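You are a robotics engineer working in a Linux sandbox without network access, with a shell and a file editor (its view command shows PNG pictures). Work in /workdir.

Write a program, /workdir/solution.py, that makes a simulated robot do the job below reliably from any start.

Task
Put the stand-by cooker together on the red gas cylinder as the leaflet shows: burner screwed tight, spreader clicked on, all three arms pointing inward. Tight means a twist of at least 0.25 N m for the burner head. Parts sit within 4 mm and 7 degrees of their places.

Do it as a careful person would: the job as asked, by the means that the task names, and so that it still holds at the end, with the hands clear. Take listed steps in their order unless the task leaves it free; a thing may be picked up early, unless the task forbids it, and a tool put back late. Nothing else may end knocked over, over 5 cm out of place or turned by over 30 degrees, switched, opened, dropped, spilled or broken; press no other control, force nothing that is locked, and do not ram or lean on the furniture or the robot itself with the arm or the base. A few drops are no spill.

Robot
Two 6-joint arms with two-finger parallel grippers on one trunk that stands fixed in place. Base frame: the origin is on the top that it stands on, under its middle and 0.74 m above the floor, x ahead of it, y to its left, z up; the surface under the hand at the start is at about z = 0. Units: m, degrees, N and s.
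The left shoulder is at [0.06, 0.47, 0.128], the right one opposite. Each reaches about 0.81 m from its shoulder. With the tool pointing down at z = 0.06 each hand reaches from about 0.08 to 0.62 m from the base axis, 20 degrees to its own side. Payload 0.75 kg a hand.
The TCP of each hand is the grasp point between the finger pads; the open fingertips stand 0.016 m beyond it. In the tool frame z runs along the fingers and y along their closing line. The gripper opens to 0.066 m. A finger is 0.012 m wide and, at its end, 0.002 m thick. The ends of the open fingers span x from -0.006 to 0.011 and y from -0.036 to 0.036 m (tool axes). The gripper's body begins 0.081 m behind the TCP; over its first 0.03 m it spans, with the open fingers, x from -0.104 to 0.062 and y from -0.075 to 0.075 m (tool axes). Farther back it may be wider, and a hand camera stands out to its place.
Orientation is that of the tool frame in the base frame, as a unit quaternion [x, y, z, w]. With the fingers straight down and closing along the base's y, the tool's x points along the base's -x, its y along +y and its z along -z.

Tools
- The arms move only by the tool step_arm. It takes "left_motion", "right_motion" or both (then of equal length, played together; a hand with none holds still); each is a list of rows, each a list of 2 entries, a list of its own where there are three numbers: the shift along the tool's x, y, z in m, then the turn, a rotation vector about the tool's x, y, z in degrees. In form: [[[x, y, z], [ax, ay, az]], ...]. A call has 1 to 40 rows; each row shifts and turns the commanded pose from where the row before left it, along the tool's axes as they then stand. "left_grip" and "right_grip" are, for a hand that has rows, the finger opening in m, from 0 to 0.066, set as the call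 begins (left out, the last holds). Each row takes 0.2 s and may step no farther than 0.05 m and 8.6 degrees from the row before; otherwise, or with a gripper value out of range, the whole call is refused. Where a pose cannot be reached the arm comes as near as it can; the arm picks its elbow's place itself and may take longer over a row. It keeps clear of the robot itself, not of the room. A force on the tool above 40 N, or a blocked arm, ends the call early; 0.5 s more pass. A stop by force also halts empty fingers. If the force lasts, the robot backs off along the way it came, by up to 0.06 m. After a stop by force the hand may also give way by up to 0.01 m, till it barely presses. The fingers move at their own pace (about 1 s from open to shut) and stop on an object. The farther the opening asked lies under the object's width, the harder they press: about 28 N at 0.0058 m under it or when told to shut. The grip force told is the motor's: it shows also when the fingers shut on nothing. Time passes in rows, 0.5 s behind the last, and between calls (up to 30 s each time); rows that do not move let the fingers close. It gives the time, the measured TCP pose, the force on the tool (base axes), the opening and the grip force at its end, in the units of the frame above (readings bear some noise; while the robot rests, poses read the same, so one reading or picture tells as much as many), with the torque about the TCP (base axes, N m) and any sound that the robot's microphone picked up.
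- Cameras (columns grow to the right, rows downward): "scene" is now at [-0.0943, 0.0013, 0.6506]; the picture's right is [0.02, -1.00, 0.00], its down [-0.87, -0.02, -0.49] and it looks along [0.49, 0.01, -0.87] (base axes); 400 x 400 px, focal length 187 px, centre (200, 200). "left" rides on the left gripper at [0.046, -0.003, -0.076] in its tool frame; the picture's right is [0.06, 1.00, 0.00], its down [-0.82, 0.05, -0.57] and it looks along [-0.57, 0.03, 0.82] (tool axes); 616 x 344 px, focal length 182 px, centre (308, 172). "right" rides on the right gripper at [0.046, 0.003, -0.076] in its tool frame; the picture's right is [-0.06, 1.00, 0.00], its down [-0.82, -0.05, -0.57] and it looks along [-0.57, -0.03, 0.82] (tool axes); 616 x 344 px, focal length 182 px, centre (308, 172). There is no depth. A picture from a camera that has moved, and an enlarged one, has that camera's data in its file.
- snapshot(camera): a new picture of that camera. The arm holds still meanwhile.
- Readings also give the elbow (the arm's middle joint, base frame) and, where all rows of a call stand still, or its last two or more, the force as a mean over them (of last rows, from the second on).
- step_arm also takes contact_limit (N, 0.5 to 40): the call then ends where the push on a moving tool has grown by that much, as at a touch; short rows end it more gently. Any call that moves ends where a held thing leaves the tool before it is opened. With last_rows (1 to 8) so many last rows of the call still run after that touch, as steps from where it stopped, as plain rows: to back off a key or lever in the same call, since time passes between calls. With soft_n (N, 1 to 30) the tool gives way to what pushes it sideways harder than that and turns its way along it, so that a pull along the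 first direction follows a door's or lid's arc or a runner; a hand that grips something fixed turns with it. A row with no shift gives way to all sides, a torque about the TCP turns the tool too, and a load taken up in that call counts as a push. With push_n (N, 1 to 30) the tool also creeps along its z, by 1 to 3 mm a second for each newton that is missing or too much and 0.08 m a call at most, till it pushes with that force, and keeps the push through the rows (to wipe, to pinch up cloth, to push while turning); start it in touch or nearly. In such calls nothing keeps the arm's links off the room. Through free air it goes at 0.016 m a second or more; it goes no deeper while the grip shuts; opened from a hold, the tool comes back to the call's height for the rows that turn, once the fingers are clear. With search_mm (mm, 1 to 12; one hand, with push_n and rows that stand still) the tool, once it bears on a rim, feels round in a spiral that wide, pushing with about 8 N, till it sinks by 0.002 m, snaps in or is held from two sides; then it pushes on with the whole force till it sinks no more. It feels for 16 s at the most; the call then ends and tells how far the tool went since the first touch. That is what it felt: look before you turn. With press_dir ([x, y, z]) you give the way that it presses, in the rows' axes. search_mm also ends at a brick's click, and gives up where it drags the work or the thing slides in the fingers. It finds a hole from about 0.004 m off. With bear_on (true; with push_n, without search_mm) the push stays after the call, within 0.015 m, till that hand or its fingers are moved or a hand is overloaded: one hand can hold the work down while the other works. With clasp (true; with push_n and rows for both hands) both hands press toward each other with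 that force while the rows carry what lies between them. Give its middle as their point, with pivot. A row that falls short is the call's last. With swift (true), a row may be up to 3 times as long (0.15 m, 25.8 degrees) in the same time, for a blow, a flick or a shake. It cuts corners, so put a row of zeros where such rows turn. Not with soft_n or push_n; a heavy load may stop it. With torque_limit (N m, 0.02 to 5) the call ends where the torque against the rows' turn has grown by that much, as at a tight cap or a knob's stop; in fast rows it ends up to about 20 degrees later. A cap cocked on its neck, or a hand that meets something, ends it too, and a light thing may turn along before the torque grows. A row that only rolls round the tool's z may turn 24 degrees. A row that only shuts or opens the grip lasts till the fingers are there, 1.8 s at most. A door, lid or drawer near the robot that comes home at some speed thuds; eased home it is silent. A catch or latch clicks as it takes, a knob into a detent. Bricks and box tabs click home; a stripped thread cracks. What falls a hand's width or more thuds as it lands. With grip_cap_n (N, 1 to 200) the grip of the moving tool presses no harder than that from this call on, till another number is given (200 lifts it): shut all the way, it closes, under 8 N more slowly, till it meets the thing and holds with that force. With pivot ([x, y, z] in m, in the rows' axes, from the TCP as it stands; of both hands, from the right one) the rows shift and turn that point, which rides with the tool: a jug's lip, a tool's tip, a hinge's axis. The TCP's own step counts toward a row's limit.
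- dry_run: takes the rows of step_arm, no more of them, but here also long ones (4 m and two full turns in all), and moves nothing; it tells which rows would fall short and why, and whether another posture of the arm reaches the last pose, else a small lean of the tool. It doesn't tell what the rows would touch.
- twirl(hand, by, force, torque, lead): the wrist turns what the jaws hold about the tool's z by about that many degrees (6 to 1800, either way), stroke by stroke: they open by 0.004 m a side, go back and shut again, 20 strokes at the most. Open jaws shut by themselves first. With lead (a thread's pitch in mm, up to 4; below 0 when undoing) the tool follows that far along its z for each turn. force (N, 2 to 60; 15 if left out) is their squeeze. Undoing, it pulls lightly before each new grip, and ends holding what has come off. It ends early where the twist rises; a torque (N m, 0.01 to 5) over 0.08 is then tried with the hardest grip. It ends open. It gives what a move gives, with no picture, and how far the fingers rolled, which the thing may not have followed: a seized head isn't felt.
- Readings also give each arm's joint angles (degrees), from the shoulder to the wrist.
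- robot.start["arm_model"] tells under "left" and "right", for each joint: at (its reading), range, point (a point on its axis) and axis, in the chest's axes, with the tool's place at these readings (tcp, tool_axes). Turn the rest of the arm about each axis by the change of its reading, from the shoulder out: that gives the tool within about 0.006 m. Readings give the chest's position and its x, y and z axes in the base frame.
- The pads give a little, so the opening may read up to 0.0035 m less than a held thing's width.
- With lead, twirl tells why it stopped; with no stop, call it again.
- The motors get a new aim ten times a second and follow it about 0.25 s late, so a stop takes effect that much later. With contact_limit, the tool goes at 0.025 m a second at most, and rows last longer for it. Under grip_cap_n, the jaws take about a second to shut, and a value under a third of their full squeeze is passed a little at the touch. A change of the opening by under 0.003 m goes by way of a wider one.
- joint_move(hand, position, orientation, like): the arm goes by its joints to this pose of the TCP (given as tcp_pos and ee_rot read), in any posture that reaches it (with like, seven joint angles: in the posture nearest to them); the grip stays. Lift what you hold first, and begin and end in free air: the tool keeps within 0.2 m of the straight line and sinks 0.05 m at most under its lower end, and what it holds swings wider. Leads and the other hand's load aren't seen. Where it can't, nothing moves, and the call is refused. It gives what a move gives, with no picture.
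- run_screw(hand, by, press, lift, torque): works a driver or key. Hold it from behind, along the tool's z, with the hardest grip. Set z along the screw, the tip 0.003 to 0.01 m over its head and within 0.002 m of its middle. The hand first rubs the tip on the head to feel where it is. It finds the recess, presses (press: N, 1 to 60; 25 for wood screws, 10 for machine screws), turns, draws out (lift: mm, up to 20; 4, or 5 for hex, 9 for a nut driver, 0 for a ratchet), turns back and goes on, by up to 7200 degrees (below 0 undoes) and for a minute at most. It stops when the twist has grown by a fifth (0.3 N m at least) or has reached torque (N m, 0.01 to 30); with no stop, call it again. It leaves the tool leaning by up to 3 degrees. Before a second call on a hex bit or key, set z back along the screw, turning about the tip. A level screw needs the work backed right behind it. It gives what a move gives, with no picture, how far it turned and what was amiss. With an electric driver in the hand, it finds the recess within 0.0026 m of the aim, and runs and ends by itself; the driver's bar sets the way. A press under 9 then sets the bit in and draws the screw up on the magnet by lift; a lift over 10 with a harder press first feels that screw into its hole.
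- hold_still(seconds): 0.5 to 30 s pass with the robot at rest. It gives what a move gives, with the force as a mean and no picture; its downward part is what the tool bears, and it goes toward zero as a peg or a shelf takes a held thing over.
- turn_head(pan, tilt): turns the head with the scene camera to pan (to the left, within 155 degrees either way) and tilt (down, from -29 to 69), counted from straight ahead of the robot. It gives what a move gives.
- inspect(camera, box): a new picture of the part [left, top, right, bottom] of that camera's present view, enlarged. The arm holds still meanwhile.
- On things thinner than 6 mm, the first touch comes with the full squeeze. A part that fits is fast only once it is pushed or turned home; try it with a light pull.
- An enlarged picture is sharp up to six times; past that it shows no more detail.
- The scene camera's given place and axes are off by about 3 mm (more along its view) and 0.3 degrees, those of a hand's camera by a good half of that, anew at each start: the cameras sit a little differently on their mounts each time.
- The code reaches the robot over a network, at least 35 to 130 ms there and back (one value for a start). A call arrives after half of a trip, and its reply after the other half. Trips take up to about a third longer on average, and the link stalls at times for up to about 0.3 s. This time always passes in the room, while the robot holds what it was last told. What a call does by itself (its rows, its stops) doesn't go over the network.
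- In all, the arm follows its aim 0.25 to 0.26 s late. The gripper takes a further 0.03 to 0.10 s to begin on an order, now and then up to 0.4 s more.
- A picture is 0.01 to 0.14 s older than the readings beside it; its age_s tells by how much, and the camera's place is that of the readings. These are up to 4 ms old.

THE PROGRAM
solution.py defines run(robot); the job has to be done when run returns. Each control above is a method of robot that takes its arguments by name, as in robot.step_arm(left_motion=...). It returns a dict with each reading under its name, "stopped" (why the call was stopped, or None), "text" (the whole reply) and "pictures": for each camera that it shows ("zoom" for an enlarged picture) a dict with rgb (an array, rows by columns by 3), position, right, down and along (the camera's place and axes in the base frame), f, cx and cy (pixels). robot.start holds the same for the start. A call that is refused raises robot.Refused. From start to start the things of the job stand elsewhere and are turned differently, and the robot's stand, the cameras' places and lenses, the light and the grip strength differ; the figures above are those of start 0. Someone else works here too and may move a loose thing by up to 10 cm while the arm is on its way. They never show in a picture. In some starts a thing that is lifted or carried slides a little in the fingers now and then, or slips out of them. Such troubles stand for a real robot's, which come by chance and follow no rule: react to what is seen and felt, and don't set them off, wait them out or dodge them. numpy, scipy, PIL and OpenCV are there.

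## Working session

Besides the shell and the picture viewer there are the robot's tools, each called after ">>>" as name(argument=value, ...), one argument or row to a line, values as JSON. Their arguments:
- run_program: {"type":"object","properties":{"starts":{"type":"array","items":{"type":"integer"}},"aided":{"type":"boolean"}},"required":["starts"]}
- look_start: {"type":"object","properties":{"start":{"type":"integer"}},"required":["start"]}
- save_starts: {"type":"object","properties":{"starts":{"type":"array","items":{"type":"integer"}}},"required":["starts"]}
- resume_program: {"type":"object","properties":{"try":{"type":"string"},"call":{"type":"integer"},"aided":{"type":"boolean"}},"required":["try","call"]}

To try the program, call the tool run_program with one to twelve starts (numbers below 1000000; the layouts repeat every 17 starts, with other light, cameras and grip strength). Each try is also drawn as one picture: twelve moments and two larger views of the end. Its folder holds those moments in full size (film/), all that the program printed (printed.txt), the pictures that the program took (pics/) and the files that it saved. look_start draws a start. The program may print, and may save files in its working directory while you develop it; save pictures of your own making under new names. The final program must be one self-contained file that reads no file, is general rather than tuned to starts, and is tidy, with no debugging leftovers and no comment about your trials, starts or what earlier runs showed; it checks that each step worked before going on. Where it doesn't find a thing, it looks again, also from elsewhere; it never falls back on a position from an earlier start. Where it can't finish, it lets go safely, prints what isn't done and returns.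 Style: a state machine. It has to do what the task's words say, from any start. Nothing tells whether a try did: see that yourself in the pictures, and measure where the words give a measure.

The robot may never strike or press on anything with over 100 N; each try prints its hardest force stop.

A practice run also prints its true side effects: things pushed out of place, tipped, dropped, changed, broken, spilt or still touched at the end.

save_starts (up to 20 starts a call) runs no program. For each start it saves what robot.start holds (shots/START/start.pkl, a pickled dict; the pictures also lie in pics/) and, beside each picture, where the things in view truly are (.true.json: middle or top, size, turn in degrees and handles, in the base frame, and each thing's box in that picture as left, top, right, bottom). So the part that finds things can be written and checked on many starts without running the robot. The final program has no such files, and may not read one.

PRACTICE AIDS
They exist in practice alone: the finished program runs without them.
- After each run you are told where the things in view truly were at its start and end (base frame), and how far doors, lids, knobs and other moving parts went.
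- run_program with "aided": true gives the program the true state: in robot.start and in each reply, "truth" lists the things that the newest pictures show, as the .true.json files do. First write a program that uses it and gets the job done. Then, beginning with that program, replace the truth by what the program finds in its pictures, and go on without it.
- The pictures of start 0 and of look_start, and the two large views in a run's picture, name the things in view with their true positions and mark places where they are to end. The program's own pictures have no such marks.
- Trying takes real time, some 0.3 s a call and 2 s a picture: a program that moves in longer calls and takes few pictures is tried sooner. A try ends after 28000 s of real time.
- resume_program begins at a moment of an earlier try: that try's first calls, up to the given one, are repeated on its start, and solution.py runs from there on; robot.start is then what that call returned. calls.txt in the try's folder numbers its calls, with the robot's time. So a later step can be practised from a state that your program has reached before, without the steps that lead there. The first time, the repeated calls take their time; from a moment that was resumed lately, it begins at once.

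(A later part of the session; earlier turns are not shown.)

```bash
cd /workdir/dev; cat p90_moves.py; cat p60_hand.py
```

```text
# ---------------------------------------------------------------------------- choosing grasps and postures

Move = namedtuple('Move', 'hand part spin grasp place')  # with no place, the part is to be laid down
HOVER = 0.025  # how far over its place a carried part halts


class Planner:
    """Chooses the hand, grasp and posture for each step."""

    def __init__(self, scene, hands):
        self.scene, self.hands = scene, hands
        self.shunned = []  # tool poses at which something went wrong

    def cost(self, hand, tools, weights, room, width, slack=0.0):
        """The cost of passing through some tool poses, for many choices of each."""
        q = hand.joints_for(np.stack(tools, -3))
        cost = (strain(q) * weights).sum(-1)
        fine = np.isfinite(cost)
        if fine.any():
            balls = hand.balls_at(q[fine], hand_balls(width))
            cost[fine] += np.maximum(crowding(room.clearance(balls) + slack), stooping(balls)).max(-1)
        for bad in self.shunned:
            away, across = tools[0][..., :2, 3] - bad[:2, 3], np.cross(tools[0][..., :3, 1], bad[:3, 1])
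            cost += 2 * np.exp(-dot(away, away) / 0.06 ** 2 - dot(across, across) / 0.25)
        return cost

    def taking(self, hand, part, tools, room):
        stops = [tools, part.backed(tools, 0.5), part.backed(tools), shift(z=part.lifts[-1]) @ tools]
        return self.cost(hand, stops, [0.5, 0.1, 0.1, 0.2], room, part.opening)

    def placing(self, hand, part, tools, room, slack=0.0):
        """tools are the poses that would hold the part at the height of the cylinder's bottom."""
        entry, low, over = (shift(z=z) @ tools for z in (part.entry, part.release - MM, part.entry + HOVER))
        return self.cost(hand, [entry, low, over, part.backed(low)], [0.8, 0.2, 0.1, 0.1], room, part.parting, slack)

    def places(self, part):
        """Where on the cylinder a part may go."""
        if not isinstance(part, Arm):
            return np.array(part.spins)
        return np.array([T for T in SOCKETS if not self.scene.arm_at(self.scene.cylinder, T)])

    def moves(self, part, T):
        """(cost, move) pairs for mounting a part that stands or lies at T."""
        room, options = self.scene.room(part, floor=-0.01), []
        costs, grasps = (np.array(column) for column in zip(*part.grasps))
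        spins, places = np.array(part.spins), self.places(part)
        for hand in self.hands:
            takes = self.taking(hand, part, T @ spins @ grasps[:, None], room)
            puts = self.placing(hand, part, self.scene.cylinder.resting @ places @ grasps[:, None], room)
            for cost, grasp, take, put in zip(costs, grasps, takes, puts):
                move = Move(hand, part, spins[take.argmin()], grasp, places[put.argmin()])
                options.append((take.min() + max(cost, RELAY), move._replace(place=None)))
                if cost < RELAY:
                    options.append((take.min() + cost + put.min(), move))
        return options

    def move(self, part):
        return cheapest(self.moves(part, part.world), f'no hand can take the {part.name}')

    def onward(self, move):
        """The move with the best place for the part as it now sits in the hand, or with none."""
        if move.place is None:
            return move
        places = self.places(move.part)
        tools = self.scene.cylinder.resting @ places @ inv(move.part.T)
        costs = self.placing(move.hand, move.part, tools, self.scene.room(), slack=4 * MM)
        if isinstance(move.part, Arm):
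            costs += 1000 * np.array([gap(T, move.place)[0] for T in places])
        return move._replace(place=places[costs.argmin()] if np.isfinite(costs.min()) else None)

    def pressing(self, part):
        """The move whose grasp sets the shut fingertips on the top of a part that sits on the cylinder."""
        leans = np.repeat([0, 10, 20, 30], 24)
        grasps = np.array([shift(z=part.crown) @ downward(15 * k, lean) @ shift(-0.003, 0, -0.0165) for k, lean in enumerate(leans)])
        tools, room, place = part.poised @ grasps, self.scene.room(part), self.scene.place_of(part)
        options = [(cost, Move(hand, part, np.eye(4), grasp, place)) for hand in self.hands for cost, grasp in
                   zip(self.cost(hand, [tools, part.backed(tools)], [1, 0.1], room, 0.02, 6 * MM) + (leans / 15) ** 2, grasps)]
        return cheapest(options, f'no hand can press the {part.name} home')

    def lookout(self, move):
        """A posture near its place from which the held part leaves the cylinder in sight."""
        hand, part = move[:2]
        C, over = self.scene.cylinder.resting, shift(z=part.entry + HOVER) @ inv(part.T)
        last = hand.joints_for(C @ move.place @ over)
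        if not part.aside:
            return last
        tools = C @ np.array(part.spins) @ shift(part.aside) @ over
        q = hand.joints_for(tools)
        costs = self.cost(hand, [tools], [0.3], self.scene.room(), part.parting) + np.abs(q - last) @ [3, 3, 3, 1, 1, 0.3] / 50
        return cheapest(zip(costs, q), 'the cylinder cannot be seen past the part')

    def laying(self, hand, part):
        """The tool pose from which a held part comes to lie on the free table, the right way up and handy to take."""
        points = np.vstack([apply(part.T, part.shape.skin), [(0, 0, 0.02)]])
        places = [shift(0.2 + x, 0.05 + y, 0.002) for x, y in grid((0.08, 0.04), (0.2, 0.04))]
        places += [shift(0.2 + x, 0.13 + y, 0.03) for x, y in grid((0.08, 0.04), (0.16, 0.04))]  # for a hand that lies nearly level
        tools, costs = [], []
        for yaw, lean in itertools.product(range(0, 360, 30), range(-55, 76, 10)):
            R = downward(yaw, lean)
            R[:3, 3] = -apply(R @ part.T, part.shape.middle) * [1, 1, 0] - apply(R, points)[:, 2].min() * UP
            rest = part.settled(R @ part.T)
            topple = gap(rest, R @ part.T)[1]
            tools += [place @ R for place in places]
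            costs += [(topple / 12) ** 2 if topple < 65 and rest[2, 2] > -0.5 else 150.0] * len(places)
        tools, room = np.array(tools), self.scene.room(floor=-0.02)
        middles = tools @ part.T @ np.r_[part.shape.middle, 1]
        costs += middles[:, 2] / 0.003 + self.cost(hand, [tools, shift(z=0.06) @ tools], [0.5, 0.1], room, part.opening)
        costs += crowding(self.scene.room(floor=-1).clearance(middles[:, None] * [1, 1, 0, 0] + [0, 0, 0.01, 0]) - 0.04, 0.01)
        unlike = leaders(1 / (1 + costs), np.c_[middles[:, :2] / 0.2, tools[:, :3, 1]], 0.5, 30)
        sequels = [min(4 * RELAY, *(cost for cost, _ in self.moves(part, part.settled(tools[k] @ part.T)))) for k in unlike]
        return cheapest(zip(costs[unlike] + sequels, tools[unlike]), f'there is no room to lay the {part.name} down')

    def arm_move(self):
        """The first move of the cheapest way to fill the sockets; an arm may change hands by way of a socket."""
        scene, sample = self.scene, self.scene.arms[0]
        C = scene.cylinder.resting
        arms = [scene.arm_at(scene.cylinder, T) for T in SOCKETS]
        arms += [arm for arm in scene.arms if arm.located and arm not in arms]
        spots = [C @ T @ shift(z=sample.seat) for T in SOCKETS] + [arm.world for arm in arms[3:]]
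        fixed = [scene.stand] + [thing for thing in scene.others() if thing not in scene.arms]
        costs, grasps = (np.array(column) for column in zip(*(pair for pair in sample.grasps if pair[0] < RELAY)))
        queue, order = [(0.0, 0, frozenset(k for k, arm in enumerate(arms) if arm), None)], itertools.count(1)
        held = {k for k, arm in enumerate(arms) if arm and arm.parent is scene.holder}
        ends = {k for k in held if abs(arms[k].T[1, 3]) > 0.02}  # the holder, with no other arm in it, tends to cling to these
        reached = {}
        while queue and frozenset(range(3)) not in reached:
            so_far, _, taken, first = heapq.heappop(queue)
            if taken in reached:
                continue
            reached[taken] = (so_far - 1000 * sum(k < 3 for k in taken), first)
            for source, hand in itertools.product(taken, self.hands):
                room = Room(fixed + [Body(sample.shape, spots[k]) for k in taken - {source}], -0.003)
                take = costs + self.taking(hand, sample, spots[source] @ grasps, room)
                if taken & ends == taken & held == {source}:
                    take += 6
                for goal in set(range(3)) - taken if np.isfinite(take).any() else ():
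                    total = 4 + take + self.placing(hand, sample, C @ SOCKETS[goal] @ grasps, room)
                    move = first or Move(hand, arms[source], np.eye(4), grasps[total.argmin()], SOCKETS[goal])
                    if np.isfinite(total.min()):
                        heapq.heappush(queue, (so_far + total.min(), next(order), taken - {source} | {goal}, move))
        return cheapest(reached.values(), '') or self.move(arms[-1] or sample)

    def stroke(self):
        """The best way to turn the mounted head: a hand, a grasp, and the headings at which a stroke begins and ends."""
        head, options = self.scene.head, []
        axis, headings = pose(self.scene.cylinder.resting[:3, 3] + head.seat * UP), np.arange(540, -540, -10)
        spins = np.array([turn('z', a) for a in headings])
        for hand, lean in itertools.product(self.hands, (0, 8, 16, 24, 32)):
            grasp = head.grasp(lean)
            tools = axis @ spins @ grasp
            costs = 0.3 * self.cost(hand, [tools, shift(z=0.03) @ tools], [1, 0.01], self.scene.room(head), head.opening)
            q = hand.joints_for(tools)
            for first, count in itertools.product(range(36), range(6, 33, 2)):
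                run = slice(first, first + count + 1)
                if np.abs(np.diff(q[run], axis=0)).max() < 25:
                    options.append((costs[run].mean() + lean / 8 + 25 / count, (hand, grasp, headings[run][0], headings[run][-1])))
        return cheapest(options, 'no hand can turn the burner head')

    def views(self, hand, thing, point, distance):
        """Postures from which a hand's camera has a point in sight: (cost, joint angles, direction), the best first."""
        tools = np.array([looking(point, distance, yaw, lean) for yaw in range(0, 360, 15) for lean in (0, 15, 30, 45)])
        q, eyes = hand.joints_for(tools), (tools @ hand.mount)[:, :3, 3]
        sights = point + np.linspace(0.3, 0.9, 8)[:, None] * (eyes - point)[:, None]
        clear = np.minimum(self.scene.room().clearance(hand.balls_at(q, hand_balls(0.066))) - 0.035,
                           self.scene.room(thing).clearance(np.pad(sights, ((0, 0), (0, 0), (0, 1)))) - 0.01)
        costs = np.where(clear > 0, strain(q), np.inf)
        return [(costs[k], q[k], unit(eyes[k] - point)) for k in np.argsort(costs) if costs[k] < 5]


def cheapest(options, complaint):
    cost, choice = min(options, key=lambda option: option[0], default=(np.inf, None))
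    if not np.isfinite(cost):
        raise Setback(complaint)
    return choice


# ---------------------------------------------------------------------------- the hands

class Setback(Exception):
    """A step did not go as it should; remedy names the state that deals with it."""

    remedy = 'recover'


def zoom_box(pixels, size, margin=6):
    """The part of a picture, of the picture's proportions, that takes in these pixels."""
    low, high = np.clip(pixels.min(0) - margin, 0, size), np.clip(pixels.max(0) + margin, 0, size)
    span = size * np.clip(((high - low) / size).max(), 1 / 6, 1)
    corner = np.clip((low + high - span) / 2, 0, size - span)
    return [int(round(v)) for v in (*corner, *(corner + span))]


class HeadCamera:
    """The camera on the pole."""

    def __init__(self, robot):
        self.robot, self.body, self.whole = robot, Body(Shape(), np.eye(4)), None

    def face(self, pan, tilt):
        self.robot.turn_head(pan=pan, tilt=tilt)
        self.body.place(np.eye(4))
        picture = self.robot.snapshot(camera='scene')['pictures']['scene']
        self.whole = View(picture, self.body, camera_pose(picture))

    def correct(self, thing):
        """Shifts the camera along its view, with a thing that it has found, till that stands on the table."""
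        along = self.whole.camera[:3, 2]
        change = pose(-along * thing.T[2, 3] / along[2])
        self.body.place(change @ self.body.T)
        thing.place(change @ thing.T)

    def view(self, points):
        box = zoom_box(self.whole.project(points), self.whole.size)
        picture = self.robot.inspect(camera='scene', box=box)['pictures']['zoom']
        return View(picture, self.body, camera_pose(picture))


class Hand:
    """One arm with its gripper and camera.  Poses are true ones; joint angles are as they are read."""

    TRIM_DOUBT = np.array([1.5, 1.0, 1.0, 2.5, 2.0, 3.5, 1.0, 1.0, 2.0, 8.0, 8.0, 1.5])
    PARK = np.array([5.0, -37, 102, 0, 114, 5])
    STRETCHED = 24  # the least bend of the elbow
    STUCK = 0.06  # a joint isn't asked to move by fewer degrees
    LAGS = np.array([[-0.1, -1.7, -0.75, -0.25, -0.3, -0.2], [0.2, -0.4, 0.3, 0.25, 0.3, 0.2]])  # aim less reading, going down and up
    LAG_DOUBT = np.array([0.3, 1.0, 0.7, 0.5, 0.5, 0.4])

    def __init__(self, robot, name):
        self.robot, self.name, self.reply = robot, name, robot.start
        self.linkage = Linkage(robot.start['arm_model'][name], robot.start['chest position'])
        self.trim = np.zeros(12)  # joint offsets (degrees), shifts of tool and base (mm)
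        self.lags = self.LAGS.copy()
        self.aim, self.adrift, self.parked, self.snapped = self.reading, True, False, False
        self.picture = robot.start['pictures'][name]
        self.mount = self.read_mount = inv(self.reading) @ camera_pose(self.picture)
        self.body = Body(None, self.pose)

    def value(self, key):
        return self.reply[f'{self.name}_{key}']

    @property
    def reading(self):
        return pose(self.value('tcp_pos'), Rotation.from_quat(self.value('ee_rot')).as_rotvec())

    @property
    def joints(self):
        return self.linkage.inverse(self.reading)

    @property
    def pose(self):
        return self.pose_at(self.joints)

    @property
    def twist(self):
        """The torque with which the wrist turns what it holds."""
        return -np.dot(self.value('moment'), self.pose[:3, 2])

    def pose_at(self, q, trim=None):
        trim = self.trim if trim is None else trim
        return pose(trim[9:] * MM) @ self.linkage.forward(q + trim[:6]) @ pose(trim[6:9] * MM)

    def joints_for(self, T):
        return self.linkage.inverse(pose(-self.trim[9:] * MM) @ T @ pose(-self.trim[6:9] * MM)) - self.trim[:6]

    def joints_near(self, T):
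        """Joint angles for a tool pose; if that lies too far out, the tool leans about its TCP till it is in reach."""
        axis = unit(np.cross(T[:3, 2], T[:3, 3] - self.linkage.shoulder))
        q = self.joints_for(np.array([about(T[:3, 3], pose(rotvec=axis * a * DEG)) @ T for a in np.arange(0, 25, 0.5)]))
        return q[np.argmax(np.minimum(q[:, 2], self.STRETCHED))]

    def balls_at(self, q, balls):
        """Where the forearm and some balls that ride on the tool are, for rows of joint angles."""
        elbow, wrist, T = self.linkage.links(q + self.trim[:6])
        riders = (balls[:, :3] + self.trim[6:9] * MM) @ np.swapaxes(T[..., :3, :3], -1, -2) + T[..., None, :3, 3]
        forearm = wrist[..., None, :] + np.linspace(0.12, 1, 7)[:, None] * (elbow - wrist)[..., None, :]
        centres = np.concatenate([riders, forearm], -2) + self.trim[9:] * MM
        radii = np.broadcast_to(np.r_[balls[:, 3], np.full(7, 0.036)][:, None], centres.shape[:-1] + (1,))
        return np.concatenate([centres, radii], -1)

    # ---- seeing

    def view(self, points=None):
        """A new picture, enlarged round the points if some are given."""
        if points is None:
            picture = self.robot.snapshot(camera=self.name)['pictures'][self.name]
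        else:
            whole = View(self.picture, self.body, self.mount)
            box = zoom_box(whole.project(points), whole.size)
            picture = self.robot.inspect(camera=self.name, box=box)['pictures']['zoom']
        self.body.shape = make_fingers(self.value('width'))
        return View(picture, self.body, self.mount)

    def calibrate(self, looks, body):
        """Learns how the hand truly stands from (view, joint angles) pairs that show a body and the open fingers.

        Gives the worst miss (mm) that remains."""
        fingers = Body(self.body.shape, np.eye(4), (2, 0.1))
        for view, _ in looks:
            view.carrier, view.mount = Body(None, np.eye(4)), self.read_mount
        fit([(view, fingers) for view, _ in looks], spreads=(3, 2, 1.5, 1, 0.5, 0.3))
        self.mount = inv(fingers.T) @ self.read_mount
        fixes, centre, self.trim = [], apply(body.T, body.shape.middle), 0 * self.trim

        def misses(trim, pairs):
            errors = [self.pose_at(q, trim) @ inv(T) for q, T in pairs]
            return np.ravel([np.r_[(apply(E, centre) - centre) / MM, rotvec(E) / DEG / 0.3] for E in errors])

        def solve(pairs):
            trim = least_squares(lambda t: np.r_[t / self.TRIM_DOUBT, misses(t, pairs)], self.trim).x
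            return np.abs(misses(trim, pairs)).max(), trim

        for view, q in looks:
            view.carrier, view.mount = Body(fingers.shape, self.pose_at(q), (10, 4)), self.mount
            if orient(view, body, [view.carrier]) > 0.45:
                fixes.append((q, view.carrier.T))
                self.trim = solve(fixes)[1]
        miss, trim = solve(fixes) if len(fixes) > 2 else (np.inf, 0 * self.trim)
        if miss > 3 and len(fixes) > 3:
            miss, trim = min(map(solve, itertools.combinations(fixes, 3)), key=lambda result: result[0])
        self.trim = trim
        self.body.T = self.pose
        return miss

    # ---- moving

    def call(self, control, **arguments):
        self.reply = getattr(self.robot, control)(**arguments)
        self.body.T = self.pose
        self.snapped |= bool(re.search('heard.*(snap|click)', self.reply['text']))
        return self.reply['stopped']

    def play(self, aims, grip=None, **options):
        """Commands these poses, a row each; tells why the arm stopped early, if it did."""
        rows = []
        for T in aims:
            count = int(max(np.array(gap(self.aim, T)) / (0.048, 8.4))) + 1
            for k in range(count):
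                D = inv(self.aim) @ between(self.aim, T, 1 / (count - k))
                step, swing = D[:3, 3].round(4), (rotvec(D) / DEG).round(2)  # the robot takes no finer steps
                rows.append([step.tolist(), swing.tolist()])
                self.aim = self.aim @ pose(step, swing * DEG)
        if grip is not None:
            options[f'{self.name}_grip'] = grip
        for first in range(0, len(rows), 40):
            stopped = self.call('step_arm', **{f'{self.name}_motion': rows[first:first + 40]}, **options)
            if stopped or 'push_n' in options:
                self.aim, self.adrift = self.led(self.joints) if stopped else self.reading, True
                return stopped
        return None

    def rest(self, rows=3, **options):
        return self.play([self.aim] * rows, **options)

    def grip(self, width):
        self.rest(1, grip=width)
        return self.value('width')

    def resync(self):
        """Sets the commanded pose outright, as it isn't known exactly after a touch."""
        self.call('joint_move', hand=self.name, position=self.aim[:3, 3].tolist(), like=list(self.value('joint angles')),
                  orientation=Rotation.from_matrix(self.aim[:3, :3]).as_quat().tolist())
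        self.adrift = False

    def load(self, q):
        """By how much each joint's lag is to be scaled: the shoulder's grows with the reach."""
        reach = np.linalg.norm((self.linkage.links(q)[1] - self.linkage.shoulder)[:2])
        return np.array([1, max(reach / 0.4, 0.3), 1, 1, 1, 1])

    def led(self, q, way=0):
        """The aim that takes the joints to some angles, each coming down (-1), up (1) or from either side."""
        return self.linkage.forward(q + self.load(q) * (self.lags.mean(0) + way * (self.lags[1] - self.lags[0]) / 2))

    def glide(self, route, stride, pause=1, learn=False, **options):
        """Moves evenly along joint waypoints, leading each joint by the lag that its friction causes."""
        before = self.joints
        route = np.array([before, *route])
        fine = np.vstack([before, *(np.linspace(a, b, 21)[1:] for a, b in zip(route, route[1:]))])
        tools = self.linkage.forward(fine)
        turned = Rotation.from_matrix(np.swapaxes(tools[:-1, :3, :3], 1, 2) @ tools[1:, :3, :3]).magnitude() / DEG
        shifted = np.linalg.norm(np.diff(tools[:, :3, 3], axis=0), axis=1)
        effort = np.r_[0, np.cumsum(np.maximum(shifted / stride, turned / 7.0) + 1e-9)]
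        count = int(np.ceil(effort[-1])) + 1
        paces = np.cumsum(np.r_[0.5, np.ones(count - 2), 0.5]) * effort[-1] / (count - 1)
        aims, stuck, way = [], before, np.zeros(6)
        for q in np.array([np.interp(paces, effort, column) for column in fine.T]).T:
            moves = np.abs(q - stuck) > self.STUCK
            way, stuck = np.where(moves, np.sign(q - stuck), way), np.where(moves, q, stuck)
            aims.append(self.led(q, way))
        self.parked = False
        stopped = self.play(aims + aims[-1:] * pause, **options)
        if learn and not stopped:
            after, goal = self.joints, route[-1]
            for j in np.nonzero(way)[0]:
                side, moved = int(way[j] > 0), abs(after[j] - before[j]) > 0.05
                change = goal[j] - after[j] if moved else way[j] * np.clip(abs(goal[j] - after[j]), 0.12, 0.4)
                self.lags[side, j] += 0.5 * change
            self.lags = np.clip(self.lags, self.LAGS - self.LAG_DOUBT, self.LAGS + self.LAG_DOUBT)
        return stopped

    def follow(self, route, stride=0.035, pause=3, **options):
        stopped = self.glide(route, stride, pause, learn=True, **options)
        if stopped:
            raise Setback(f'the {self.name} hand was stopped: {stopped}')

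    def trace(self, poses):
        """Joint waypoints through some poses, as far as the joints' limits allow."""
        q = np.unwrap([self.joints, *map(self.joints_near, poses)], period=360, axis=0)[1:]
        return np.clip(q, *(self.linkage.limits + [3, -3]).T)

    def straight(self, T):
        return self.trace([between(self.pose, T, share) for share in (0.25, 0.5, 0.75, 1)])

    def line(self, T, stride=0.008):
        self.follow(self.straight(T), stride)
        if gap(self.pose, T)[0] > 0.014:
            raise Setback(f'the {self.name} hand is held up')

    def slopes(self, point):
        """How far a degree of each joint moves a point of the tool."""
        q = self.joints
        return (self.pose_at(q + 0.1 * np.eye(6)) - self.pose_at(q))[:, :3] @ np.r_[point, 1] / 0.1

    def centre(self, point, target, within, tries=6):
        """Brings a point of the tool over a target, mostly by the joints that stick the least."""
        for _ in range(tries):
            miss = target - apply(self.pose, point)
            level = abs(miss[2]) < 1.5 * MM
            if level and np.linalg.norm(miss[:2]) < within:
                return
            ease, axes = ([1, 0, 0.1, 0.8, 1.5, 0], 2) if level else ([1, 0.5, 0.1, 0.8, 1.5, 0], 3)
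            change = ease * (np.linalg.pinv(self.slopes(point).T[:axes] * ease, 0.02) @ miss[:axes])
            self.follow([self.joints + change], 0.004, pause=2)

    def dip(self, point, depth):
        """Lowers a point of the tool by the shoulder alone, so that no other joint breaks loose."""
        first = self.linkage.inverse(self.aim)
        last = first.copy()
        last[1] = self.joints[1] - depth / self.slopes(point)[1, 2] + self.lags[1, 1] * self.load(first)[1]
        stopped = self.play(self.linkage.forward(np.vstack([np.linspace(first, last, 6)[1:], last, last])))
        if stopped:
            raise Setback(f'the {self.name} hand was stopped: {stopped}')
```

```bash
cd /workdir/dev; cat t_wide.py; cat xlog.py; cat snap.py; cat util.py | head -60
```

```text
import os; os.environ['OMP_NUM_THREADS']=os.environ['OPENBLAS_NUM_THREADS']='1'
from snap import *
from t_leaf import pic
import all as A, re, sys, time
from multiprocessing import Pool
cv2.setNumThreads(1)
def setup(run):
    d=f'/workdir/runs/{run}'; sc=Scene(); L=open(d+'/log.txt').read().split('\n')
    fs=sorted(glob.glob(d+'/pics/*_zoom.png'))[:2]
    P={}
    for l in L:
        m=re.match(r'  spot (.*) True \[(.*)\]',l)
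        if m and m[1] not in P: v=np.array(m[2].split(),float); P[m[1]]=pose(v[:3]*MM,v[3:]*DEG)
    cam=Body(Shape(),np.eye(4)); views=[View(p,cam,camera_pose(p)) for p in map(pic,fs)]
    along=views[0].camera[:3,2]; whole=camera_pose(pic(sorted(glob.glob(d+'/pics/*_scene.png'))[1]))[:3,2]
    ch=pose(-whole*P['cylinder'][2,3]/whole[2]); cam.place(ch); P['cylinder']=ch@P['cylinder']
    for t in (sc.leaflet,sc.cylinder,sc.tray,sc.holder,sc.shield):
        if t.name in P: t.place(P[t.name],None); t.known=True
    return sc,cam,views,P
def ranks(sc,thing,cam,view,truth,count=24):
    shape,others,room=sc.whole(thing),[cam,*sc.others(thing)],sc.room(thing,floor=-1)
    free=lambda places: room.clearance((np.pad(places[:,:2],((0,0),(0,2)))+[0,0,0.015,0])[:,None])>0.012
    (x,y),(a,b)=thing.region; places=A.grid((a,thing.step),(b,thing.step),(0,1))+[x,y,0]
    out=[]; _fit=A.fit
    def f(s,*a,**k): _fit(s,*a,**k); out.append(s[0][1])
    A.fit=f; t=time.time(); r=A.sweep(view,shape,thing.rests,places[free(places)],thing.step,((4,4,thing.heave),thing.sway),others,count,level=True); A.fit=_fit
    like={id(b):m for m,b in r}; d=[np.linalg.norm((apply(b.T,shape.middle)-truth)[:2]) for b in out]
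    return ' '.join((f'[{like[id(b)]*100:.0f}]' if e<0.014 else f'({like[id(b)]*100:.0f})' if e<0.03 else f'{like[id(b)]*100:.0f}') for b,e in zip(out,d))+f' {time.time()-t:.0f}s'
def one(run):
    sc,cam,views,P=setup(run); truth=apply(P['burner head'],sc.head.shape.middle)
    v=views[0] if truth[1]>0.09 else views[1]
    return run,truth[:2].round(2),ranks(sc,sc.head,cam,v,truth)
if __name__=='__main__':
    runs=[r.split('/')[-1] for p in ('031','032','035','037') for r in sorted(glob.glob(f'/workdir/runs/{p}_*'))]
    runs=[r for r in runs if int(r.split('start')[1])%17 in (2,3)]+['037_start273','037_start278','037_start283','037_start288']
    for r in Pool(2).imap(one,runs): print(*r,flush=True)


# ======== dev logging (not part of the final program)
import pickle, time, traceback, functools
np.set_printoptions(precision=1, suppress=True, linewidth=200)
LOG = None
JOB = [None]
NCALL = [0]
def log(*a):
    global LOG
    if LOG is None: LOG = open('log.txt', 'w')
    print(*a, file=LOG, flush=True)
def v6(T): return np.r_[T[:3, 3] / MM, rotvec(T) / DEG]
NV = [0]
def show(view, bodies, name=''):
    im = cv2.resize(view.rgb, None, fx=1.3, fy=1.3, interpolation=cv2.INTER_CUBIC)
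    for i, b in enumerate(bodies):
        rows = view.outline(b, [*bodies, view.carrier])
        for p in view.marks(b.world, rows)[0]:
            q = p * 1.3 - 0.5
            if np.abs(q).max() < 1e4: cv2.circle(im, (int(q[0] * 16), int(q[1] * 16)), 13, [(0, 255, 0), (0, 255, 255), (255, 0, 255), (255, 255, 0)][i % 4], -1, cv2.LINE_AA, 4)
    NV[0] += 1
    cv2.imwrite(f'v{NV[0]:03d}_{name.replace(" ", "")}.jpg', im[..., ::-1], [cv2.IMWRITE_JPEG_QUALITY, 85])
    return f'v{NV[0]:03d}'
def snap(view, name):
    sc = JOB[0].scene
    tag = show(view, [t for t in sc.things if t.located or t.parent is not None and t.parent.parent is None and not isinstance(t.parent, Thing)], name)
    pickle.dump(dict(rgb=cv2.imencode('.png', view.rgb)[1], f=view.f, c=view.centre, carrier=view.carrier.world, mount=view.mount, width=JOB[0].hand.value('width'),
                     things=[(t.world, t.located, sc.things.index(t.parent) if t.parent in sc.things else None if t.parent is None else 'hand') for t in sc.things],
                     grasp=JOB[0].move and JOB[0].move.grasp), open(f'{tag}.pkl', 'wb'))
    return tag
def patch(cls, name):
    def deco(f):
        old = getattr(cls, name)
        @functools.wraps(old)
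        def new(self, *a, **k): return f(old, self, *a, **k)
        setattr(cls, name, new)
    return deco
class Counting:
    def __init__(self, robot): self._r = robot
    def __getattr__(self, n):
        f = getattr(self._r, n)
        if n in ('start', 'Refused') or not callable(f): return f
        def g(**k):
            NCALL[0] += 1
            r = f(**k)
            if 'truth' in r:
                for t in r['truth']: TRUTH[t['name']] = t
            return r
        return g
TRUTH = {}
@patch(Hand, 'call')
def _(old, h, control, **k):
    r = old(h, control, **k)
    extra = [l for l in h.reply['text'].split('\n') if 'heard' in l or 'push' in l or 'felt' in l]
    opts = {a: b for a, b in k.items() if a in ('contact_limit', 'torque_limit', 'push_n') or 'grip' in a}
    log(f"      #{NCALL[0]} {h.name[0]} {control[:4]}{len(k.get(h.name + '_motion', []))} {opts or ''} t={h.reply['t']:.0f} p={h.pose[:3, 3] / MM} F={np.array(h.value('ft_force'))} tw={h.twist:.2f} r={h.joints[5]:.1f} w={h.value('width') / MM:.1f} {(r or '')[:200]} {extra or ''}")
    return r
@patch(Hand, 'glide')
def _(old, h, route, *a, **k):
    q0 = h.joints; r = old(h, route, *a, **k)
    f = lambda v: ' '.join(f'{x:.2f}' for x in v)
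    last = route[-2] if len(route) > 1 else q0
    log(f"        J {h.name[0]} {int(bool(r))} {int(bool(JOB[0].scene.held))} q {f(h.joints)} went {f(route[-1] - last)} lag {f(h.linkage.inverse(h.aim) - h.joints)} err {f(h.joints - route[-1])} mm {(h.pose - h.pose_at(route[-1]))[:3, 3] / MM}")
    return r
@patch(Hand, 'dip')
def _(old, h, point, depth):
    q0, p0, s = h.joints, apply(h.pose, point), h.slopes(point)[1]; old(h, point, depth); d = apply(h.pose, point) - p0
    f = lambda v: ' '.join(f'{x:.2f}' for x in v)
    log(f"        DIP {h.name[0]} asked {depth / MM:.1f} got {-d[2] / MM:.1f} aside {(d - s / s[2] * d[2])[:2] / MM} dq {f(h.joints - q0)} lag {f(h.linkage.inverse(h.aim) - h.joints)}")
@patch(Job, 'align')
def _(old, job, spot):
    log('  ALIGN', np.array(spot) / MM); old(job, spot)
for _n in 'survey calibrate search choose pick lift lay carry mate lower click release check screw wind tighten press finish recover give_up'.split():
    if hasattr(Job, _n):
        @patch(Job, _n)
        def _(old, job, *a, n=_n):
            m = job.move
            log(f"== {n} #{NCALL[0]} t={max(h.reply['t'] for h in job.hands):.0f} real={time.time() - T0[0]:.0f}" + (f" {m.hand.name} {m.part.name} grasp{v6(m.grasp)} place{m.place is not None and v6(m.place)}" if n in ('pick', 'mate', 'press') else ''))
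            try: return old(job, *a)
            except Exception as e:
                log('!!', n, repr(e) if isinstance(e, Setback) else traceback.format_exc()); raise
@patch(Scene, 'spot')
def _(old, sc, thing, camera, views):
    r = old(sc, thing, camera, views); log('  spot', thing.name, r, v6(thing.world)); return r
_sweep = sweep
def sweep(view, shape, poses, shifts, step, *a, **k):
    t = time.time(); r = _sweep(view, shape, poses, shifts, step, *a, **k)
    log(f'     sweep {len(poses)}x{len(shifts)} {time.time() - t:.1f}s', [(round(float(m), 2), (b.T[:3, 3] / MM).round().tolist()) for m, b in r[:3]]); LASTVIEW[0] = view
    return r
LASTVIEW = [None]
_orient = orient
def orient(view, body, *a, **k):
    T = view.carrier.T; r = _orient(view, body, *a, **k); log('   orient', round(r, 2), v6(inv(T) @ view.carrier.T), show(view, [body, view.carrier], 'orient')); return r
@patch(Hand, 'calibrate')
def _(old, h, looks, body):
    r = old(h, looks, body); log('  calibrated', h.name, round(r, 1), h.trim, 'mount', v6(h.mount @ inv(h.read_mount))); return r
@patch(Scene, 'sight')
def _(old, sc, hand, thing, *a, **k):
    T = thing.world
    try: return old(sc, hand, thing, *a, **k)
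    finally: log('  sight', thing.name, v6(thing.world), 'moved', (thing.world - T)[:3, 3] / MM, snap(LASTVIEW[0], 'sight_' + thing.name))
@patch(Scene, 'refine')
def _(old, sc, views, doubts, *a, **k):
    before = [t.T for t in doubts]; r = old(sc, views, doubts, *a, **k)
    log('  refine', [f'{t.name[:4]} {v6(inv(B) @ t.T)}' for t, B in zip(doubts, before)], ' '.join(f'{t.name.split()[-1][:2]}{m * 100:.0f}' for t, m in r.items() if m), snap(views[-1], 'refine')); return r
LIKES = []
@patch(View, 'likeness')
def _(old, v, *a, **k):
    r = old(v, *a, **k); LIKES.append(r); return r
@patch(Scene, 'seek')
def _(old, sc, *a, **k):
    LIKES.clear(); r = old(sc, *a, **k)
    if r != LIKES[0]: log('  JUMP', a[1].name, 'stay', round(LIKES[0], 2), 'to', round(r, 2))
    return r
@patch(Scene, 'gauge')
def _(old, sc, view, part, grasp):
    T = part.T @ grasp; r = old(sc, view, part, grasp); log('  gauge', round(r, 2), v6(T), '->', v6(part.T @ grasp), snap(view, 'gauge')); return r
@patch(Scene, 'fathom')
def _(old, sc, view, part, place):
    r = old(sc, view, part, place); log('  fathom', round(r, 2), v6(inv(place) @ part.T), snap(view, 'fathom')); return r
@patch(Scene, 'hoisted')
def _(old, sc, view, height):
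    r = old(sc, view, height); log('  hoisted', r); return r
@patch(Scene, 'sheathed')
def _(old, sc, view, arm):
    r = old(sc, view, arm); log('  sheathed', r); return r
@patch(Scene, 'swivel')
def _(old, sc, view):
    T = sc.cylinder.T; old(sc, view); d = v6(inv(T) @ sc.cylinder.T)
    if abs(d[5]) > 0.01: log('  SWIVEL', d)
@patch(Scene, 'recall')
def _(old, sc, part, camera):
    r = old(sc, part, camera); log('  recall', part.name, r); return r
@patch(Job, 'look')
def _(old, job):
    r = old(job); log('  LOOK', r / MM, 'tilt', v6(inv(job.scene.cylinder.world @ job.move.place) @ job.move.part.world)[3:]); return r
T0 = [0]
Job.PATIENCE = 6
def run(robot):
    robot = Counting(robot)
    if 'RESUME' in globals():
        robot.start = dict(robot.start, pictures={c: robot.snapshot(camera=c)['pictures'][c] for c in ('left', 'right')})
        if 'arm_model' not in robot.start: robot.start['arm_model'] = pickle.load(open('/workdir/shots/15/start.pkl', 'rb'))['arm_model']
    T0[0] = time.time(); JOB[0] = job = Job(robot)
    for name in globals().get('RESUME', lambda t: ())(robot.start['t']):
        part = getattr(job.scene, name); part.parent = job.scene.cylinder; part.expect(shift(z=part.seat), part.play); job.scene.mounted.append(part)
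        job.scene.tight |= name == 'head'
    try: job.run()
    except Exception: log(traceback.format_exc()); print('CRASH', traceback.format_exc()[-300:])
    finally: log('END', job.undone, dict(job.setbacks), f'real={time.time() - T0[0]:.0f} calls={NCALL[0]}')
from all import *
import glob as _gl
def loadsnap(run,k):
    d=pickle.load(open(_gl.glob(f'/workdir/runs/{run}*/v{k:03d}.pkl')[0],'rb'))
    hb=Body(make_fingers(d['width']),d['carrier']); sc=Scene()
    v=View(dict(rgb=cv2.imdecode(d['rgb'],1),f=d['f'],cx=d['c'][0],cy=d['c'][1]),hb,d['mount'])
    for t,(W,loc,par) in zip(sc.things,d['things']):
        t.place(W,hb if par=='hand' else None if par is None else sc.things[par]); t.known=loc and par is None
    return sc,v,d
def crop(v,point,half,out=400,bodies=(),others=()):
    c=v.project(np.array([point]))[0]; r=half*v.f/apply(inv(v.camera),point)[2]; k=out/(2*r)
    M=np.array([[k,0,out/2-k*(c[0]-.5)-.5],[0,k,out/2-k*(c[1]-.5)-.5]]); im=cv2.warpAffine(v.rgb,M,(out,out),flags=cv2.INTER_CUBIC)
    im=np.clip((im/255.)**.75*255,0,255).astype(np.uint8)
    for i,b in enumerate(bodies):
        for p in v.marks(b.world,v.outline(b,[*bodies,*others,v.carrier]))[0]:
            q=(p-c)*k+out/2-.5
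            if np.abs(q).max()<1e4: cv2.circle(im,(int(q[0]*16),int(q[1]*16)),18,[(0,255,0),(0,255,255),(255,0,255),(255,255,0)][i%4],-1,cv2.LINE_AA,4)
    return im
def v6(T): return np.r_[T[:3,3]/MM,rotvec(T)/DEG].round(1)
import json, numpy as np, cv2, glob, pickle
from PIL import Image
np.set_printoptions(precision=4, suppress=True, linewidth=170)
def load(path):
    path = path[:-4] if path.endswith('.png') else path
    d = json.load(open(path + '.json'))
    p = {k: (np.array(v, float) if isinstance(v, list) else v) for k, v in d.items()}
    p['rgb'] = np.array(Image.open(path + '.png').convert('RGB'))
    return p
def grid(path, box, k, out='/tmp/g.png', step=10):
    im = np.array(Image.open(path).convert('RGB'))
    x0, y0, x1, y1 = box
    c = cv2.resize(im[y0:y1, x0:x1], None, fx=k, fy=k, interpolation=cv2.INTER_CUBIC)
    c = np.clip((c / 255.) ** 0.75 * 255, 0, 255).astype(np.uint8)
    for x in range(x0 - x0 % step + step, x1, step):
        cv2.line(c, ((x - x0) * k, 0), ((x - x0) * k, 6), (0, 255, 255), 1)
        if x % (2 * step) == 0: cv2.putText(c, str(x), ((x - x0) * k - 10, 18), 0, 0.35, (0, 255, 255))
    for y in range(y0 - y0 % step + step, y1, step):
        cv2.line(c, (0, (y - y0) * k), (6, (y - y0) * k), (0, 255, 255), 1)
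        if y % (2 * step) == 0: cv2.putText(c, str(y), (8, (y - y0) * k + 4), 0, 0.35, (0, 255, 255))
    if out: Image.fromarray(c).save(out)
    return c
def draw(view, bodies, others=(), k=2, crop=True, pad=25, size=None):
    im = view.rgb
    pts = []
    for i, b in enumerate(bodies):
        rows = view.outline(b, list(others) + list(bodies))
        pts.append(view.marks(b.world, rows)[0])
    allp = np.vstack(pts); allp = allp[view.holds(allp, 0)]
    x0, y0, x1, y1 = 0, 0, im.shape[1], im.shape[0]
    if crop and len(allp):
        x0, y0 = np.maximum(allp.min(0) - pad, 0).astype(int); x1, y1 = np.minimum(allp.max(0) + pad, view.size).astype(int)
    if size: k = min(size[0] / (x1 - x0), size[1] / (y1 - y0))
    c = cv2.resize(im[y0:y1, x0:x1], (int((x1 - x0) * k), int((y1 - y0) * k)), interpolation=cv2.INTER_CUBIC)
    c = np.clip((c / 255.) ** 0.8 * 255, 0, 255).astype(np.uint8)
    for i, P in enumerate(pts):
        for p in P:
            q = (p - [x0, y0]) * k - 0.5
            if np.abs(q).max() < 1e4: cv2.circle(c, (int(q[0] * 16), int(q[1] * 16)), 14, [(0, 255, 0), (0, 255, 255), (255, 0, 255), (255, 255, 0)][i % 4], -1, cv2.LINE_AA, 4)
    return c
def sheet(ims, out='/tmp/g.png', width=1600):
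    rows = [[]]
    for im in ims:
        if rows[-1] and sum(i.shape[1] + 4 for i in rows[-1]) + im.shape[1] > width: rows.append([])
        rows[-1].append(im)
    H = sum(max(i.shape[0] for i in r) + 4 for r in rows); Wd = max(sum(i.shape[1] + 4 for i in r) for r in rows)
    W = np.zeros((H, Wd, 3), np.uint8); y = 0
    for r in rows:
        x = 0
        for im in r: W[y:y + im.shape[0], x:x + im.shape[1]] = im; x += im.shape[1] + 4
        y += max(i.shape[0] for i in r) + 4
    Image.fromarray(W).save(out)
def label(im, s):
    im = np.ascontiguousarray(im)
    cv2.putText(im, s, (3, 13), 0, 0.42, (0, 0, 0), 3); cv2.putText(im, s, (3, 13), 0, 0.42, (255, 255, 0), 1); return im
```

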